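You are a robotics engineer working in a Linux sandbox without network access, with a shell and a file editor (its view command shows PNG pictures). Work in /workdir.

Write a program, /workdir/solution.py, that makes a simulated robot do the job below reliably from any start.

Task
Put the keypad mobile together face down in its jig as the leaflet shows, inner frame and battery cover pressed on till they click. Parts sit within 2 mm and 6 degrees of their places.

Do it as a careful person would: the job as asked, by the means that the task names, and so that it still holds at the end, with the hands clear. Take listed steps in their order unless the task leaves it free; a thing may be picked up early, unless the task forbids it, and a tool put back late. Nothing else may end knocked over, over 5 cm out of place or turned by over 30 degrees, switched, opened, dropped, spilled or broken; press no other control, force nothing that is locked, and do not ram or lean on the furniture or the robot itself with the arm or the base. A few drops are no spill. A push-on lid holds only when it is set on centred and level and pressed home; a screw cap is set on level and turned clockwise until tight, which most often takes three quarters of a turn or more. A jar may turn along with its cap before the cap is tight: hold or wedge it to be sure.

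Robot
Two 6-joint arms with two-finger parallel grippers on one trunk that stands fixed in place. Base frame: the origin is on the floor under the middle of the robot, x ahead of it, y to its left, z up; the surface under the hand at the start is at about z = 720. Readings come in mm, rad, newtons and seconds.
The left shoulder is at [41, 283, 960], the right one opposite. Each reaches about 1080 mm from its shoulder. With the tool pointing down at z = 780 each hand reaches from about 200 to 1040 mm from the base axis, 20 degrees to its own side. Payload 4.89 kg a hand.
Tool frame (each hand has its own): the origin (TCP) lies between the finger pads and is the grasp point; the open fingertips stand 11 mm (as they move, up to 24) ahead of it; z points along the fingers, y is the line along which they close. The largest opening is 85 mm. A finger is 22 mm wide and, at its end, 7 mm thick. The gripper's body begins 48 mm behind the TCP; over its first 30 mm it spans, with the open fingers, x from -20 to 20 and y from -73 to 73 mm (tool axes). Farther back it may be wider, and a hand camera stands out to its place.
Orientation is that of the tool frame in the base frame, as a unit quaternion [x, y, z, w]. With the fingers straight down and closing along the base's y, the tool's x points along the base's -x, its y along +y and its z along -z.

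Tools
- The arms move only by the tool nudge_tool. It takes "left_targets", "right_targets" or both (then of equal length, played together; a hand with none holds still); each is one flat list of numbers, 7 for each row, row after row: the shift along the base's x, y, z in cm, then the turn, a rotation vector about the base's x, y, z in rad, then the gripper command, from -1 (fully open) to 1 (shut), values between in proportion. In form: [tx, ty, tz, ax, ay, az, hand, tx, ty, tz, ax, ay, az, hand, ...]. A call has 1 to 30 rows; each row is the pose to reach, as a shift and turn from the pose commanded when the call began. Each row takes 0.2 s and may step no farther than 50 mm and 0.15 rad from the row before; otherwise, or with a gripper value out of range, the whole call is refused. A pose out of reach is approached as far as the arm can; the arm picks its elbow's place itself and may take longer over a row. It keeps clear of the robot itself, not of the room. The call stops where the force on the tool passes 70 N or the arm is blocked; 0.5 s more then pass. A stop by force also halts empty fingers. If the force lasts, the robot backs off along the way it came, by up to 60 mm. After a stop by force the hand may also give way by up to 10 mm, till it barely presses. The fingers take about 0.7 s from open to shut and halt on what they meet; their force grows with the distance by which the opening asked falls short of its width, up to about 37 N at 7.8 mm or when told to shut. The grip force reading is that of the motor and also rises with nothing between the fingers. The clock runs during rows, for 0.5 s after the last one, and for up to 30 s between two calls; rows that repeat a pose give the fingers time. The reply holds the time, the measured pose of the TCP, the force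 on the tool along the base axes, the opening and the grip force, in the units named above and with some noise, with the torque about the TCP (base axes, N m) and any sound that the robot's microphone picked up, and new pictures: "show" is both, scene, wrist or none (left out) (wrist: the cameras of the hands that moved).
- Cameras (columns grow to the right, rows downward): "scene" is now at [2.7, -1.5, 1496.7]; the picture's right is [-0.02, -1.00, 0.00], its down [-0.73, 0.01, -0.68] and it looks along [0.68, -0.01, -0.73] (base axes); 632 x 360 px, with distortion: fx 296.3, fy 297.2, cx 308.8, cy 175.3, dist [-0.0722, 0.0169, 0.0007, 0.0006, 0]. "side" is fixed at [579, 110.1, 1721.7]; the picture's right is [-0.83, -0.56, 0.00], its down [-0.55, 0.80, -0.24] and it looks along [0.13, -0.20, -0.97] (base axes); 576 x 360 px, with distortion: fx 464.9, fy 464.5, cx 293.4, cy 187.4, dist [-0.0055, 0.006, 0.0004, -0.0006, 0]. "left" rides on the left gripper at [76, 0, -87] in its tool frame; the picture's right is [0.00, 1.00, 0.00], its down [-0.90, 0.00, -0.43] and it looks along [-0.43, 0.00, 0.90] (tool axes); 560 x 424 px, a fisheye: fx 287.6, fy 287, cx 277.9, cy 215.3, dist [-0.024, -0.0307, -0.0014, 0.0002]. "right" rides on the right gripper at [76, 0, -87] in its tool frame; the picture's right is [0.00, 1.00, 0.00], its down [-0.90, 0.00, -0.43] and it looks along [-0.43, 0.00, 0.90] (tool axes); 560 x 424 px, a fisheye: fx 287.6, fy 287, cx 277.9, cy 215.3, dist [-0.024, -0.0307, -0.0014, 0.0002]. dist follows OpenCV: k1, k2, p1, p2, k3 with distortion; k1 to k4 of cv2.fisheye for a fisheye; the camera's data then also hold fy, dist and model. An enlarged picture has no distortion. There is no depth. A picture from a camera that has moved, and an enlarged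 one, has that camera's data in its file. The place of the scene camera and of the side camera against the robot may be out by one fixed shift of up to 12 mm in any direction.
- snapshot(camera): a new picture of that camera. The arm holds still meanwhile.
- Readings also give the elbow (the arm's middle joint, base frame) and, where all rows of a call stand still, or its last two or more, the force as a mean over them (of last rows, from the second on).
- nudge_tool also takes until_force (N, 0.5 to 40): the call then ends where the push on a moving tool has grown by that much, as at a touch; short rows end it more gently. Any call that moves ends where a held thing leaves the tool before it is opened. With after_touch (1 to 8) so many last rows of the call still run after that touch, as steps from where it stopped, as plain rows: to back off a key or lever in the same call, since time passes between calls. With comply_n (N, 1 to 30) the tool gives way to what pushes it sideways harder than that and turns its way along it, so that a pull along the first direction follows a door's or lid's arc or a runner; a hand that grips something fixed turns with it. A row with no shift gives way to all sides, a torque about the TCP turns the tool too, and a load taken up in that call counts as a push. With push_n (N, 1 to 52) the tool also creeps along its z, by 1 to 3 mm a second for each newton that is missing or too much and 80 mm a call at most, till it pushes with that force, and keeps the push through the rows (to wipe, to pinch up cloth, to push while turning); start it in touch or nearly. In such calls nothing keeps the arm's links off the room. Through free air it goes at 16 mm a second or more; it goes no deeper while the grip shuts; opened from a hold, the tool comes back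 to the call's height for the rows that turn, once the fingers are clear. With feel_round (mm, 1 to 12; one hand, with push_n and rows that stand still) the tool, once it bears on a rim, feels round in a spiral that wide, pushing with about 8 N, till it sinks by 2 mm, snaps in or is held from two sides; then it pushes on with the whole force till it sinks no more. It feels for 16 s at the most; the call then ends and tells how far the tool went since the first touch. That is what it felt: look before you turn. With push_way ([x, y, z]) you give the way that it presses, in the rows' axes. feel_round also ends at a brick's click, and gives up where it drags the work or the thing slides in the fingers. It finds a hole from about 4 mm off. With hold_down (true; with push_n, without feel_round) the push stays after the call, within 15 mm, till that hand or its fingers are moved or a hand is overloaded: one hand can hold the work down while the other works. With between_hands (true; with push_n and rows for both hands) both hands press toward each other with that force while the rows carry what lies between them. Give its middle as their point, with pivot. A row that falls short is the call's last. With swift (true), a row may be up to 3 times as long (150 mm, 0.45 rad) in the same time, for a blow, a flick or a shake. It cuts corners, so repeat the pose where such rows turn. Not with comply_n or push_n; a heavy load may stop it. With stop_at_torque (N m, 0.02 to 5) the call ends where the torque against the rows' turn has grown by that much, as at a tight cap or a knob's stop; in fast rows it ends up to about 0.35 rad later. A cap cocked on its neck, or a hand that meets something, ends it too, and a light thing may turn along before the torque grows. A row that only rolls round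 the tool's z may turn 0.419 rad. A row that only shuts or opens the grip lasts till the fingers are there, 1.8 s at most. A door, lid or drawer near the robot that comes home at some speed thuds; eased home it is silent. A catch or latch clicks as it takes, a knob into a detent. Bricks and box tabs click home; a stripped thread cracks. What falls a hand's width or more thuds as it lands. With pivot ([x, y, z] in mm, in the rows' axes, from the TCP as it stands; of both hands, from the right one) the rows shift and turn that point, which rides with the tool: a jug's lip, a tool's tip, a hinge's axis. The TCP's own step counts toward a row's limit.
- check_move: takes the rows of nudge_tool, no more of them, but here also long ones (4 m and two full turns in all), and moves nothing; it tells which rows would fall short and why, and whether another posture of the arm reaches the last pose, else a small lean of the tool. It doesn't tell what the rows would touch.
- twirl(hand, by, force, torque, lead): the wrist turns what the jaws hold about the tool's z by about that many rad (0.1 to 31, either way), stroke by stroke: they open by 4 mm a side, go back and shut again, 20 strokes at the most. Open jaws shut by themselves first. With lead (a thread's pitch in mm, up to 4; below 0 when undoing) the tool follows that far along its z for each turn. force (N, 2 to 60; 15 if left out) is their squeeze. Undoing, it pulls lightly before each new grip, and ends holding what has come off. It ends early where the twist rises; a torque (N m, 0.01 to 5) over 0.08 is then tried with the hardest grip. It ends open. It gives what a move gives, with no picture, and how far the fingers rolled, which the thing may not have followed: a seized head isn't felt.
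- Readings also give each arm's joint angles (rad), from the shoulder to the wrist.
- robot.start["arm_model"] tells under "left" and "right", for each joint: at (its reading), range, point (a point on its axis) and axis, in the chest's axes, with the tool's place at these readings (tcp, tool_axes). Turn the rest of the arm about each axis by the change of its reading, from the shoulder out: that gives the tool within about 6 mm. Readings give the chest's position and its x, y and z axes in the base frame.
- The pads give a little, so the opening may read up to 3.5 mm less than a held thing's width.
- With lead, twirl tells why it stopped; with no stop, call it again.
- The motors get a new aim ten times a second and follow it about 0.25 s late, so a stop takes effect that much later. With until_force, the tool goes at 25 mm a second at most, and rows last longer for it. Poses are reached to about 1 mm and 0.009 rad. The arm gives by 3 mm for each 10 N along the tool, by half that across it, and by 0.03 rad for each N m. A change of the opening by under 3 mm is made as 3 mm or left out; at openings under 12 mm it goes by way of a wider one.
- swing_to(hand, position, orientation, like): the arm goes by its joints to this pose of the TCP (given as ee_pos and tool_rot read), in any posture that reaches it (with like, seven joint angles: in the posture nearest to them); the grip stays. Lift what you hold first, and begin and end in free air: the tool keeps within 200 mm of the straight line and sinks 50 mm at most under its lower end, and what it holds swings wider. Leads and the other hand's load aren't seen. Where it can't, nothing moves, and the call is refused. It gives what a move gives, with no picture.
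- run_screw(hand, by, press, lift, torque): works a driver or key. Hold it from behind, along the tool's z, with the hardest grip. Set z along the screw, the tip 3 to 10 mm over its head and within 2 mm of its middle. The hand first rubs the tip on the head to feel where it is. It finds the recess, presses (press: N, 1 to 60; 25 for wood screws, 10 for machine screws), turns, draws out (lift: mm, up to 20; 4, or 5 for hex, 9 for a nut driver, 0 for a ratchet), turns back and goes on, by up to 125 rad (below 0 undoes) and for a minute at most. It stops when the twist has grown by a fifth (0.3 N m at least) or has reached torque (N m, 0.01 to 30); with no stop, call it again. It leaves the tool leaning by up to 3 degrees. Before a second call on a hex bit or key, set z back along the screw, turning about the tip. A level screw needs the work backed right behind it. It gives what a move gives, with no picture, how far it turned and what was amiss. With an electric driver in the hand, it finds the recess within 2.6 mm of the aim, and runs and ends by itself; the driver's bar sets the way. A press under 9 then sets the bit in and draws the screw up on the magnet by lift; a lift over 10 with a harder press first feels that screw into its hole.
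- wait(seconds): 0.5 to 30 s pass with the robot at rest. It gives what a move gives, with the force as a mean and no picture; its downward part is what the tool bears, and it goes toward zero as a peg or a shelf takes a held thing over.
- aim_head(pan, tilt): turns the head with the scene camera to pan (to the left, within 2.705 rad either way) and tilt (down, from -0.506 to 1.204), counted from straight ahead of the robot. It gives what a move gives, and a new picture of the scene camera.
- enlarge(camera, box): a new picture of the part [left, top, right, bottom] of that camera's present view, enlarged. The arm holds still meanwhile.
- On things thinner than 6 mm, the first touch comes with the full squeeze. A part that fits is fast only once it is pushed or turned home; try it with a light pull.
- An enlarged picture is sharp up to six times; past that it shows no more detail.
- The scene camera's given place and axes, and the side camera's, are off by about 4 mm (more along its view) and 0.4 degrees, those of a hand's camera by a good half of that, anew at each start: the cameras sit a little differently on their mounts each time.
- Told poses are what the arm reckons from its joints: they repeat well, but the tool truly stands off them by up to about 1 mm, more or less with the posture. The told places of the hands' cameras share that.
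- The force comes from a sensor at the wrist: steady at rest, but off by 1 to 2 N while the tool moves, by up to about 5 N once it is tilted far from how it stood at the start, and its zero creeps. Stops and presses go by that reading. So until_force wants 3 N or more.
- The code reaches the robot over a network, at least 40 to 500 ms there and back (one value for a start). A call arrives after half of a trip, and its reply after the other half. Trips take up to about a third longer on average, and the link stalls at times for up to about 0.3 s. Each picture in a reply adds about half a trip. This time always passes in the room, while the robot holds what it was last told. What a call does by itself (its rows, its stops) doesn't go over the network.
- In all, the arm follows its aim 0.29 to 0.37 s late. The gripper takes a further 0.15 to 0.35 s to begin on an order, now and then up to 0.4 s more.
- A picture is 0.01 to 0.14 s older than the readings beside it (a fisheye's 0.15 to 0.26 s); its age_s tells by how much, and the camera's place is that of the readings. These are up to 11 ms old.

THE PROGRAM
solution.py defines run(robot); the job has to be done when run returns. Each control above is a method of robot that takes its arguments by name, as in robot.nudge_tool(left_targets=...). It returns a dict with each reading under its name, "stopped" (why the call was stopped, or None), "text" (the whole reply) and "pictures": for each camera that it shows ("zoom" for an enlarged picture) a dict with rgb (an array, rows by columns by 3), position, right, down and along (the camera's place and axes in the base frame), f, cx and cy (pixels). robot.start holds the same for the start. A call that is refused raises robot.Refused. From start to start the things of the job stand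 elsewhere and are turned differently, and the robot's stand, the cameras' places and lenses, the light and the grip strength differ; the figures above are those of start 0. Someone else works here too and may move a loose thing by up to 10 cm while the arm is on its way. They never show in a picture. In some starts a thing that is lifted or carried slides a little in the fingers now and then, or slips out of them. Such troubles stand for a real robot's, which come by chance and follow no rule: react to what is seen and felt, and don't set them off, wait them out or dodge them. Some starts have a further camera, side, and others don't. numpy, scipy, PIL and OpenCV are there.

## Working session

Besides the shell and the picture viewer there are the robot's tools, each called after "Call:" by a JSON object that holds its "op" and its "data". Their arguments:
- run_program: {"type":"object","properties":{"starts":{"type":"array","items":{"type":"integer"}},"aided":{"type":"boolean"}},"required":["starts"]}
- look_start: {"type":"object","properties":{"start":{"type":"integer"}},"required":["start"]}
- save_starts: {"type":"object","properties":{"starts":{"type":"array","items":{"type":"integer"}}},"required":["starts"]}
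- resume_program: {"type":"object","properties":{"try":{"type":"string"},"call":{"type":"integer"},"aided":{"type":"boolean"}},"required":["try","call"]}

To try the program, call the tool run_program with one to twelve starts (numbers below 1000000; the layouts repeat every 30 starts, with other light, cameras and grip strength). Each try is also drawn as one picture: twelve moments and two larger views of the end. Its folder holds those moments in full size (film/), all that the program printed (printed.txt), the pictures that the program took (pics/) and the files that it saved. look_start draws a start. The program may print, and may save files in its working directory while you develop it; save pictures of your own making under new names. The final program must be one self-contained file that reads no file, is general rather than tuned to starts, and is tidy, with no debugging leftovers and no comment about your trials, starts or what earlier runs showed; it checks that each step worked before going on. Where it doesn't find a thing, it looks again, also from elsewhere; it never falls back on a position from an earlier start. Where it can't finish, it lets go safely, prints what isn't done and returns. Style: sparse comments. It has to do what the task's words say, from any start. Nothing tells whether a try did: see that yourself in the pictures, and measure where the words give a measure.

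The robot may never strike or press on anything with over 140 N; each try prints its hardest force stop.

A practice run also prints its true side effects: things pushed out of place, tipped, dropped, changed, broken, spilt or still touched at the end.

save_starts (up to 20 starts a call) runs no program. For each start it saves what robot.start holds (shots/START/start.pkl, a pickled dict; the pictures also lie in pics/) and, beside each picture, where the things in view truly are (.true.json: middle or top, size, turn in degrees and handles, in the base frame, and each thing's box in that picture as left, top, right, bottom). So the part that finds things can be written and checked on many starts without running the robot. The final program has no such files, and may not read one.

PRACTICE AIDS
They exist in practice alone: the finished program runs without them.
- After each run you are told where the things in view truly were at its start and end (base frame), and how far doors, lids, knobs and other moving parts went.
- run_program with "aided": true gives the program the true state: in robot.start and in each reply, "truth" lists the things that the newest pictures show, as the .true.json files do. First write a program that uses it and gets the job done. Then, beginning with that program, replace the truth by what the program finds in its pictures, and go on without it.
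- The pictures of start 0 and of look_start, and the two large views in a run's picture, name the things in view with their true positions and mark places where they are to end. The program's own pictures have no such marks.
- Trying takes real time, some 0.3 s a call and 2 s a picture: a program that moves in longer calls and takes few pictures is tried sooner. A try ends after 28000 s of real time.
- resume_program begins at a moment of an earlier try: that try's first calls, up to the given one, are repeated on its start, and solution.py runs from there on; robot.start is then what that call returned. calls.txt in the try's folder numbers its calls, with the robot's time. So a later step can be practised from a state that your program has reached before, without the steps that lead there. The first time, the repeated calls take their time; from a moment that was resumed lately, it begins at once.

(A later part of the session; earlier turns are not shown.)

```bash
cd /workdir && cat src/h_job.py
```

```text
# ---------------------------------------------------------------- looking round

TRAVEL = TABLE + 130
ORIGIN = Pose([0, 0, 0])


class Scout:
    """Moves the empty hands, one at a time, and finds things with their cameras."""

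    def __init__(self, robot):
        self.arms = [Arm(robot, side) for side in ('left', 'right')]
        self.bench = Bench()
        self.working = None
        self.asides = cycle([0, 70, -70])

    def rise(self, arm):
        if arm.aim.p[2] < TRAVEL:
            arm.go(Pose([*arm.aim.p[:2], TRAVEL], arm.aim.r), hold=0)

    def park(self, arm):
        self.rise(arm)
        arm.go(arm.rest, 85, hold=0)

    def travel(self, arm, goal, width):
        """Goes over all things and comes down gently; tells whether the hand got there."""
        if self.working is not arm:
            for other in self.arms:
                if other is not arm:
                    self.park(other)
            self.working = arm
        if np.linalg.norm((goal.p - arm.aim.p)[:2]) > 15 or (goal.r * arm.aim.r.inv()).magnitude() > 0.2:
            self.rise(arm)
            arm.go(Pose([*goal.p[:2], max(goal.p[2], TRAVEL)], goal.r), width, hold=0)
        return not arm.go(goal, width, **{'until_force': 10} if goal.p[2] < TRAVEL else {})

    def overview(self):
        """Views of the whole bench, each time from other places."""
        views, aside = [], next(self.asides)
        for arm in self.arms:
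            y = (aside - 200) * arm.mirror[1]
            for x, lean, near, far in ((605, 0, 430, 790), (870, -0.12, 740, 1120)):
                self.travel(arm, Pose([x + aside / 2, y, 1000], pointing_down(0, lean)), 85)
                corners = [[a + aside / 2, y + b, TABLE] for a, half in ((near, 150), (far, 250)) for b in (-half, half)]
                views.append((arm, arm.look(corners)))
        return views

    def calibrate(self, arm):
        jig = self.bench.jig
        middle = arm.within_reach(Pose([*jig.p[:2], TRAVEL], DOWN)).p
        for extra in (0.0, 0.4, -0.4):
            views = []
            for yaw, aside in ((-1.9, 0), (0, 0), (0, 80), (1.9, 0)):
                self.travel(arm, Pose(middle - aside * arm.mirror * [0.2, 1, 0], pointing_down(yaw + extra)), 85)
                views.append(arm.look(JIG.box(jig, 8).corners()))
            seen, mount, support = calibrate(views, jig)
            note('calibrated', seen, mount.p, support)
            if support > 0.75:
                arm.mount = mount
                return seen
        raise Trouble(f'the {arm.side} camera does not show the jig clearly')

    def gauge(self, arm, jig):
        """Sets the camera's height on the hand: the table must be seen where it is felt."""
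        for _ in range(6):
            starts = [Pose(place + (tip(0) + 13) * UP, DOWN) for place in self.bench.free_places(None)]
            start = next((pose for pose in starts if arm.reaches(pose.moved(30 * UP))), starts[0])
            if self.travel(arm, start, 0) and arm.touch(19) and abs(arm.floor() - TABLE) < 2.5:
                lift = arm.floor() - jig.p[2]
                note('gauge', arm.floor(), lift)
                arm.mount = arm.mount.moved(arm.camera.r.inv().apply(-lift * UP))
                return jig.moved(lift * UP)
            self.bench.block(start.p)
        raise Trouble('no bare table within reach')

    def prepare(self):
        bench = self.bench
        for _ in range(3):
            views = self.overview()
            bench.jig = bench.find_jig([view for _, view in views])
            if bench.jig:
                break
        else:
            raise Trouble('the jig is not to be seen')
        jigs = {arm: self.calibrate(arm) for arm in self.arms[::-1]}
        bench.jig = Pose([*np.mean([jig.p[:2] for jig in jigs.values()], 0), TABLE], turn(jigs[self.working].yaw))
        for arm, view in views:
            view.pose = (view.told @ arm.mount).moved(bench.jig.p - jigs[arm].p)
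        bench.chart([view for _, view in views])
        if BOARD in bench.loose:
            bench.board_rest = bench.loose[BOARD].level(TABLE)
        for arm in self.arms:
            arm.rebase(bench.jig.p - self.gauge(arm, jigs[arm]).p)

    def nearest_arm(self, point):
        return min(self.arms, key=lambda arm: np.linalg.norm(arm.base - point) - 40 * (arm is self.working))

    def examine(self, part, pose):
        """The full pose of a part that may lie anyhow, from two sides."""
        shape, arm, views = part.shape, self.nearest_arm(pose.p), []
        middle = arm.within_reach(Pose([*pose.p[:2], TRAVEL - 20], DOWN)).p
        for yaw in (-1.2, 1.2):
            self.travel(arm, Pose(middle, pointing_down(yaw)), 85)
            views.append(arm.look(shape.box(pose, 25).corners()))
        pose, support = locate(shape, views, pose)
        note('examined', part.name, pose, support)
        if support < 0.62:
            return None
        return pose.level(TABLE) if pose.p[2] < TABLE + 1.6 and pose.tilt < 0.1 else pose

    def search(self, part, point):
        """Looks for a part round a point, on the table and on the jig."""
        bench, arm = self.bench, self.nearest_arm(point)
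        self.travel(arm, Pose([point[0] + 30, point[1], TABLE + 240], pointing_down(0, -0.12 * (point[0] > 850))), 85)
        view = arm.look([[point[0] + a, point[1] + b, TABLE] for a in (-140, 140) for b in (-140, 140)])
        found = [spot(part.shape, view, Pose([*point[:2], TABLE + z]), 120, np.pi, 2.0, 0.03)
                 for z in [0, BOARD_REST.top][:1 + (part is BOARD)]]
        if bench.over_jig(point, 100):
            found += [spot(part.shape, view, bench.jig.level(z), (90, 50), np.pi, 4.0, 0.1)
                      for z in (TABLE + JIG.top, bench.seat(part).p[2] + 2)]
        for pose, match in sorted(found, key=lambda f: -f[1])[:2]:
            pose = match > 0.35 and self.examine(part, pose)
            if pose:
                bench.record(part, pose)
                return

    def find(self, part):
        bench = self.bench
        for again in range(5):
            if part in bench.last_seen:
                bench.loose.pop(part, None)
                self.search(part, bench.last_seen.pop(part))
            if part in bench.loose:
                return
            if again == 1:
                bench.lose(part, bench.jig.p)
            elif again < 4:
                bench.chart([view for _, view in self.overview()])
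        bench.not_at[part].clear()
        raise Trouble(f'the {part.name} is not to be seen')

    def sight(self, arm, part, cover):
        """Measures the jig and the part's guide. Returns the part's seat and the view."""
        bench = self.bench
        view = arm.look(np.vstack([arm.in_sight(bench.jig.apply(JIG.points)), cover.corners()]))
        jig, match = spot(JIG, view.past([cover, bench.phone()]), bench.jig, 1.5, 0.005, 0.3, 0.002)
        if match < 0.4:
            raise Trouble('the jig is not seen in its place')
        if not part.guide:
            return jig @ part.seat, view
        later = bench.fitted[bench.fitted.index(part.guide) + 1:]
        covers = [cover] + [other.shape.box(jig @ other.seat, 0.8) for other in later]
        guide, support, _, _ = fit(part.guide.shape, [view.past(covers)], jig @ part.guide.seat,
                                   [0.3, 0.3, 0.2, 0.002, 0.002, 0.004], (0.8, 0.5, 0.3))
        note('  guide', ((jig @ part.guide.seat).inv() @ guide), support)
        return (guide if support > 0.5 else jig @ part.guide.seat) @ part.place, view
```

```bash
cd /workdir && cat src/i_job.py
```

```text
# ---------------------------------------------------------------- the job

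class Job(Scout):
    def __init__(self, robot):
        super().__init__(robot)
        self.failed = Counter()

    def plan(self, part):
        """The cheapest grasp, with the seat that it brings the part to, if it can."""
        bench, pose = self.bench, self.bench.loose[part]
        boxes, on_table = bench.obstacles(part, 2), pose.p[2] < TABLE + 1.6
        best = (np.inf, None, None)
        for direct in (True, False)[not (on_table or part.long):]:
            hold = part.hold if direct or not on_table else min(part.hold, 0.4)
            for grasp in grasps(part, self.arms, direct, max(hold, 0) if on_table else hold):
                arm, cost = grasp.arm, grasp.cost + (0 if direct else 300 if part is BOARD else 30)
                if cost >= best[0]:
                    break
                tool = grasp.tool(pose)
                if not arm.serves(tool):
                    continue
                cost += (clash(tool, grasp.opening, boxes, bench) + 150 * abs(tool.r.apply([0, 1, 0])[2])
                         + (arm is not self.working) + 12 * self.failed[grasp.kind])
                if not direct and cost < best[0]:
                    best = (cost, grasp, None)
                for seat in grasp.seats(bench.seat(part)) if direct else []:
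                    there = grasp.tool(seat)
                    if cost < best[0] and arm.serves(there):
                        outward = np.linalg.norm(((there @ arm.camera).p - bench.jig.p)[:2])
                        total = cost + clash(there.moved(1.5 * UP), grasp.span + 5, boxes, bench) + outward / 20
                        if total < best[0]:
                            best = (total, grasp, seat)
        if best[1] is None:
            raise Trouble(f'the {part.name} lies out of reach')
        note('plan', best[0], best[1].arm.side, best[1].direct, 'q', best[1].quarter, 'lean', np.degrees(best[1].lean), 'shift', best[1].shift, 'skew', np.degrees(best[1].skew))
        return best[1:]

    def aim_at(self, grasp):
        """Looks at the part from over the grasp; tells whether the grasp still suits."""
        part, arm, bench = grasp.part, grasp.arm, self.bench
        known = bench.loose[part]
        if not self.travel(arm, grasp.tool(known).moved(45 * UP), grasp.opening):
            raise Trouble(f'something stands in the way to the {part.name}')
        pose, match = spot(part.shape, arm.look(part.shape.box(known, 12).corners()), known, 12)
        if match < 0.67:
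            bench.not_at[part].append(known.p)
            bench.lose(part, known.p)
            raise Trouble(f'the {part.name} is not where it was')
        off = known.inv() @ pose
        bench.loose[part] = known @ off.level(0)
        return np.linalg.norm(off.p) < 4 and abs(off.yaw) < 0.15

    def pick(self, grasp):
        """Grips a part; returns its pose in the hand."""
        part, arm, bench = grasp.part, grasp.arm, self.bench
        shape, pose = part.shape, bench.loose[part]
        tool = grasp.tool(pose)
        tips = tool.p[2] + low_corner(tool.r, grasp.span - 2)[2]
        level = pose.tilt < 0.03 and (pose.p[2] < TABLE + 1.6 or part is BOARD and not bench.over_jig(pose.p))
        if not level and part.guide and not part.long and bench.phone().gap(pose.p, 2) < 0:
            tips = max(tips, bench.seat(part.guide).p[2] + part.guide.crown + 0.4)
        above = max(pose.p[2] + shape.height + 4, TABLE + 12)
        arm.settle(Pose([*tool.p[:2], above - low_corner(tool.r, arm.width)[2]], tool.r), 0.8)
        met = arm.touch(above - (TABLE - 5 if level else tips - 1.5))
        floor = arm.floor()
        if (not met or abs(floor - TABLE) > 2.5) if level else floor > tips + 1.5:
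            raise Trouble(f'the fingers are held up beside the {part.name}')
        error = (floor - TABLE) * level
        tips = max(tips + error, floor + 0.2 * met)
        arm.settle(Pose([*tool.p[:2], tips - low_corner(tool.r, grasp.span - 2)[2]], tool.r))
        arm.jaws(grasp.closed)
        note('gripped', arm.width, 'h', arm.floor() - error - pose.p[2], 'floor', floor)
        if not grasp.holds():
            arm.jaws(grasp.opening)
            raise Trouble(f'the fingers missed the {part.name}')
        arm.grasp = grasp
        bench.lose(part, pose.p)
        near = arm.tool @ grasp.tool(ORIGIN).inv()
        if level:
            near = near.level(pose.p[2] + error)
        if grasp.direct:
            near = self.in_hand(grasp, near, *((0.05, 0.005) if level else (2.0, 0.05)))
        return arm.tool.inv() @ near

    def in_hand(self, grasp, near, rise, pitch):
        """Where the held part is now; pads that grip it squarely leave it free only in their own plane."""
        shape, play = grasp.part.shape, abs(grasp.skew)
        view = grasp.arm.look(shape.box(near, 5 + 25 * play).corners())
        pose, match = spot(shape, view, near, grasp.free(7, 0.5 + 35 * play), 0.015 + play,
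                           rise + 4 * play, np.add(grasp.free(0.005, pitch), play / 5))
        if match < 0.5:
            raise Trouble(f'the {grasp.part.name} is not seen between the fingers')
        return pose

    def carry_level(self, grasp):
        return self.bench.top() + 7 - min(grasp.hold, 0) + 3 * grasp.part.long + 25 * abs(grasp.skew)

    def carry(self, grasp, goal):
        """Takes the held part to a pose: low, but over all things, and turning it where there is room."""
        arm, bench = grasp.arm, self.bench
        here = arm.aim @ grasp.tool(ORIGIN).inv()
        way = here.p + np.linspace(0, 1, 21)[:, None] * (goal.p - here.p)
        bulk = bench.at(bench.bulky, way)
        level = max(self.carry_level(grasp), here.p[2] + 5 * bench.over_jig(here.p, 30))
        if bulk.max() > max(bulk[0] + 5, -grasp.part.shape.size.max() / 2 - 15):
            level = TABLE + 95
        clear = way[np.argmax(bulk < -115)] if bulk.min() < -115 else goal.p
        for pose in (here, Pose(clear, here.r), goal):
            arm.go(grasp.tool(pose.level(level)), step=25, hold=0)
        arm.go(grasp.tool(goal))

    def lookout(self, grasp, seat):
        """A pose for the held part near its seat from which the camera sees enough of the jig."""
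        arm, bench = grasp.arm, self.bench
        points, normals = bench.jig.apply(JIG.points[~JIG.foot]), np.abs(JIG.normals[~JIG.foot, :2])

        def worth(pose):
            tool = arm.within_reach(grasp.tool(pose))
            view = View(arm.lens, hand_boxes(tool, arm.width) + [grasp.part.shape.box(pose, 2), bench.phone()])
            view.pose = tool @ arm.camera
            ends, sides = normals[view.sees(points, view.project(points), 12)].sum(0) / normals.sum(0)
            return min(ends, 0.4) + min(sides, 0.4) - np.linalg.norm(pose.p - seat.p) / 1000

        above = seat.level(self.carry_level(grasp))
        return max((above.moved(bench.jig.r.apply([along, 0, 0])) for along in range(-60, 61, 10)), key=worth)

    def release(self, grasp, width):
        grasp.arm.grasp = None
        grasp.arm.jaws(width)
        grasp.arm.lift(14)

    def set_down(self, grasp):
        """Lays the held part on bare table, or the board on its rest."""
        part, arm, bench = grasp.part, grasp.arm, self.bench
        for last in (False, False, True):
            stops = [Pose(place, bench.jig.r * turn(k * np.pi / 2))
                     for place in bench.free_places(part)[:10] for k in range(4)]
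            if part is BOARD and bench.board_rest:
                stops[:0] = [bench.board_rest.moved(BOARD_REST.top * UP).turned(yaw) for yaw in (0, np.pi)]
            boxes = bench.obstacles(part, 2)
            costs = [k / 4 + 2 * (k % 2) + (grasp.tool(stop).r * arm.aim.r.inv()).magnitude()
                     + clash(grasp.tool(stop), grasp.opening, boxes, bench) + 1000 * (not arm.serves(grasp.tool(stop)))
                     for k, stop in enumerate(stops)]
            stop = stops[np.argmin(costs)]
            self.carry(grasp, stop.moved(14 * UP))
            if arm.touch(20) and arm.tool.p[2] - grasp.tool(stop).p[2] < 4 + 6 * part.long or last:
                break
            bench.block(stop.p)
        self.release(grasp, grasp.opening)
        bench.record(part, stop)
        bench.not_at[part].clear()

    def place(self, grasp, held, seat):
        part, arm, bench = grasp.part, grasp.arm, self.bench
        self.carry(grasp, self.lookout(grasp, seat))
        seat = self.sight(arm, part, part.shape.box(arm.tool @ held, 2))[0].turned(seat.yaw - bench.seat(part).yaw)
        for _ in range(3):
            arm.go(seat.level(self.carry_level(grasp)) @ held.inv())
            before = arm.tool @ held
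            now = self.in_hand(grasp, before, *((1.0, 0.03) if part.long else (0.3, 0.01)))
            slid, held = before.inv() @ now, arm.tool.inv() @ now
            note('slid', slid)
            if np.linalg.norm(slid.p) > (12 if part.long else 0.9):
                raise Trouble(f'the {part.name} has slid in the fingers')
            if slid.r.magnitude() < 0.025:
                break
        goal = seat @ held.inv()
        arm.settle(goal.moved(9 * UP))
        arm.touch(13, 5)
        note('proud', part.name, arm.tool.p - goal.p)
        if arm.tool.p[2] - goal.p[2] > (6.5 if part.long else 3.5):
            raise Trouble(f'the {part.name} is held up over its seat')
        arm.rub(4, seat.yaw)
        note('rubbed', part.name, arm.tool.p - goal.p)
        self.release(grasp, grasp.span + 5)

    def feel(self, point, yaw):
        """Brings shut fingertips down on a point; returns their arm."""
        def cost(option):
            arm, pose = option
            return (60 * (np.pi - pose.tilt) + 6 * (arm is not self.working)
                    + (pose.r * arm.aim.r.inv()).magnitude() + 1000 * (not arm.serves(pose)))

        turns = [(pointing_down(yaw + side, lean), lean)
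                 for side in (0, np.pi) for lean in np.radians(range(-24, 25, 2))]
        poses = [Pose(point - low_corner(r, 0) * (1 if lean else UP), r) for r, lean in turns]
        arm, goal = min(product(self.arms, poses), key=cost)
        if self.travel(arm, goal.moved(16 * UP), 0):
            arm.settle(goal.moved(12 * UP), 1.0)
            arm.touch(15, 4)
        return arm

    def shove(self, part):
        """Pushes a part that the fingers can't get hold of to where they can."""
        edge, way = self.bench.way_out(part)
        note('shove', edge, way)
        self.bench.lose(part, self.bench.loose[part].p + way)
        ahead = way / np.linalg.norm(way)
        arm = self.feel(edge - 12 * ahead, np.arctan2(-way[0], way[1]))
        arm.go(arm.aim.moved(-0.9 * UP), hold=0)
        arm.go(arm.aim.moved(way + 5 * ahead), step=3, until_force=15)
        note('  shoved', arm.tool.p, arm.floor())
        arm.go(arm.aim.moved(3 * UP - 4 * ahead), hold=0)
        arm.lift(30)

    def centre(self, part, seat):
        """Shunts a part that hangs on the rim of its pocket to and fro between loose jaws."""
        for way in (1, 0):
            options = [grasp for grasp in grasps(part, self.arms, False, 2.5) if grasp.quarter % 2 == way]
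            grasp = min(options, key=lambda grasp: (
                grasp.cost + 10 * (grasp.arm is not self.working) + 1000 * (not grasp.arm.serves(grasp.tool(seat)))
                + (grasp.tool(seat).r * grasp.arm.aim.r.inv()).magnitude()))
            arm, tool = grasp.arm, grasp.tool(seat)
            if self.travel(arm, tool.moved(20 * UP), grasp.opening):
                arm.settle(tool.moved(9 * UP))
                if arm.touch(9):
                    arm.lift(1)
                note('centre', arm.side, np.degrees(grasp.lean), arm.tool.p - tool.p)
                arm.jaws(grasp.width)
                arm.rows([arm.aim @ Pose([0, y, 0]) for y in (1.5, 2.5, 2.5, 0, -2.5, -2.5, -2.5, 0, 0)])
                self.release(grasp, grasp.opening)

    def check(self, part):
        """Works a part home and makes sure that it sits in its place."""
        bench, seat = self.bench, self.bench.seat(part)
        crown, proud = seat.apply(part.crown * UP), 1.5 * part.clicks
        seen, off = seat, bench.misfit(part, bench.loose.get(part, seat))
        bench.lose(part, seat.p)
        for swing in (0, 1.2, -1.2):
            shift = seat.r.apply(off.p) * [1, 1, 0]
            if shift.any() and not part.long:
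                self.centre(part, seen)
                shift = np.zeros(3)
            arm = self.feel(crown + shift, seat.yaw)
            note('first', arm.floor() - crown[2])
            if part.long and -2 < arm.floor() - crown[2] < proud + 5:
                arm.rub(3, seat.yaw, -shift)
            high = arm.floor() - crown[2]
            arm.lift(20)
            arm.go(Pose([*arm.aim.p[:2], TRAVEL - 30], pointing_down(swing or heading(arm.aim.r))), 85, hold=4)
            seen, view = self.sight(arm, part, part.shape.box(seat, 2))
            pose, match = spot(part.shape, view, seen.moved(np.clip(high, 0, 5) * UP), 7, np.pi, 0.3, 0.01)
            off = bench.misfit(part, seat @ seen.inv() @ pose)
            note('sits', part.name, off, 'high', high, 'm', match)
            if match < 0.55:
                off = ORIGIN
            elif np.linalg.norm(off.p[:2]) < 1.3 and abs(off.yaw) < 0.07 and -2 < high < 1.05 + 1.5 * proud:
                return
            elif abs(off.yaw) > 0.2 or np.abs(off.p[:2]).max() > 4 and not part.long:
                break
        raise Trouble(f'the {part.name} does not sit in its place')

    def clicks(self):
        return sum(arm.clicks for arm in self.arms)

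    def click(self, part, clicks):
        seat = self.bench.seat(part)
        for x, force in ((0, 33), (0, 40), (-40, 40), (40, 40), (0, 40)):
            arm = self.feel(seat.apply([x, 0, part.crown]), seat.yaw)
            arm.touch(force / 2, force)
            arm.lift(20)
            note('pressed', x, force, self.clicks() - clicks)
            if self.clicks() > clicks:
                return
        raise Trouble(f'the {part.name} does not click')

    def recover(self, trouble):
        """Frees the hand after a step that went wrong."""
        arm = self.working
        for _ in range(3):
            try:
                if arm and arm.grasp:
                    grasp = arm.grasp
                    arm.go(arm.aim, hold=3)
                    if isinstance(trouble, Slip) or not grasp.holds():
                        self.bench.lose(grasp.part, arm.tool.p)
                        self.release(grasp, grasp.span + 5)
                    else:
                        self.set_down(grasp)
                return
            except Trouble as further:
                trouble = further

    def nearly_home(self, part):
        off = self.bench.misfit(part, self.bench.loose[part])
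        return np.linalg.norm(off.p[:2]) < 5 and abs(off.p[2]) < 5 and abs(off.yaw) < 0.15 and off.tilt < 0.4

    def fit_part(self, part):
        rubbed, clicks, misses = False, self.clicks(), 0
        for _ in range(18):
            grasp = None
            try:
                self.find(part)
                if misses >= 2 + 2 * self.bench.over_jig(self.bench.loose[part].p):
                    misses = 0
                    self.shove(part)
                    continue
                if rubbed or not self.nearly_home(part):
                    grasp, seat = self.plan(part)
                    if not self.aim_at(grasp):
                        continue
                    misses += 1
                    held = self.pick(grasp)
                    rubbed, clicks, misses = False, self.clicks(), 0
                    if not seat:
                        self.set_down(grasp)
                        continue
                    self.place(grasp, held, seat)
                rubbed = True
                self.check(part)
                if part.clicks:
                    self.click(part, clicks)
                self.bench.fitted.append(part)
                return
            except Trouble as trouble:
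                print(f'Trying again, as {trouble}.')
                note('TROUBLE', trouble)
                self.failed[grasp and grasp.kind] += 1
                self.recover(trouble)
        raise Trouble(f'the {part.name} could not be fitted')


def run(robot):
    job = Job(robot)
    try:
        job.prepare()
        for part in STEPS:
            if part not in job.bench.fitted:
                job.fit_part(part)
        print('The mobile is assembled.')
    except (Trouble, robot.Refused) as trouble:
        job.recover(trouble)
        print(f'Stopped, as {trouble}. Not fitted:', ', '.join(part.name for part in STEPS if part not in job.bench.fitted))
    for arm in job.arms:
        with suppress(Trouble):
            job.park(arm)
```

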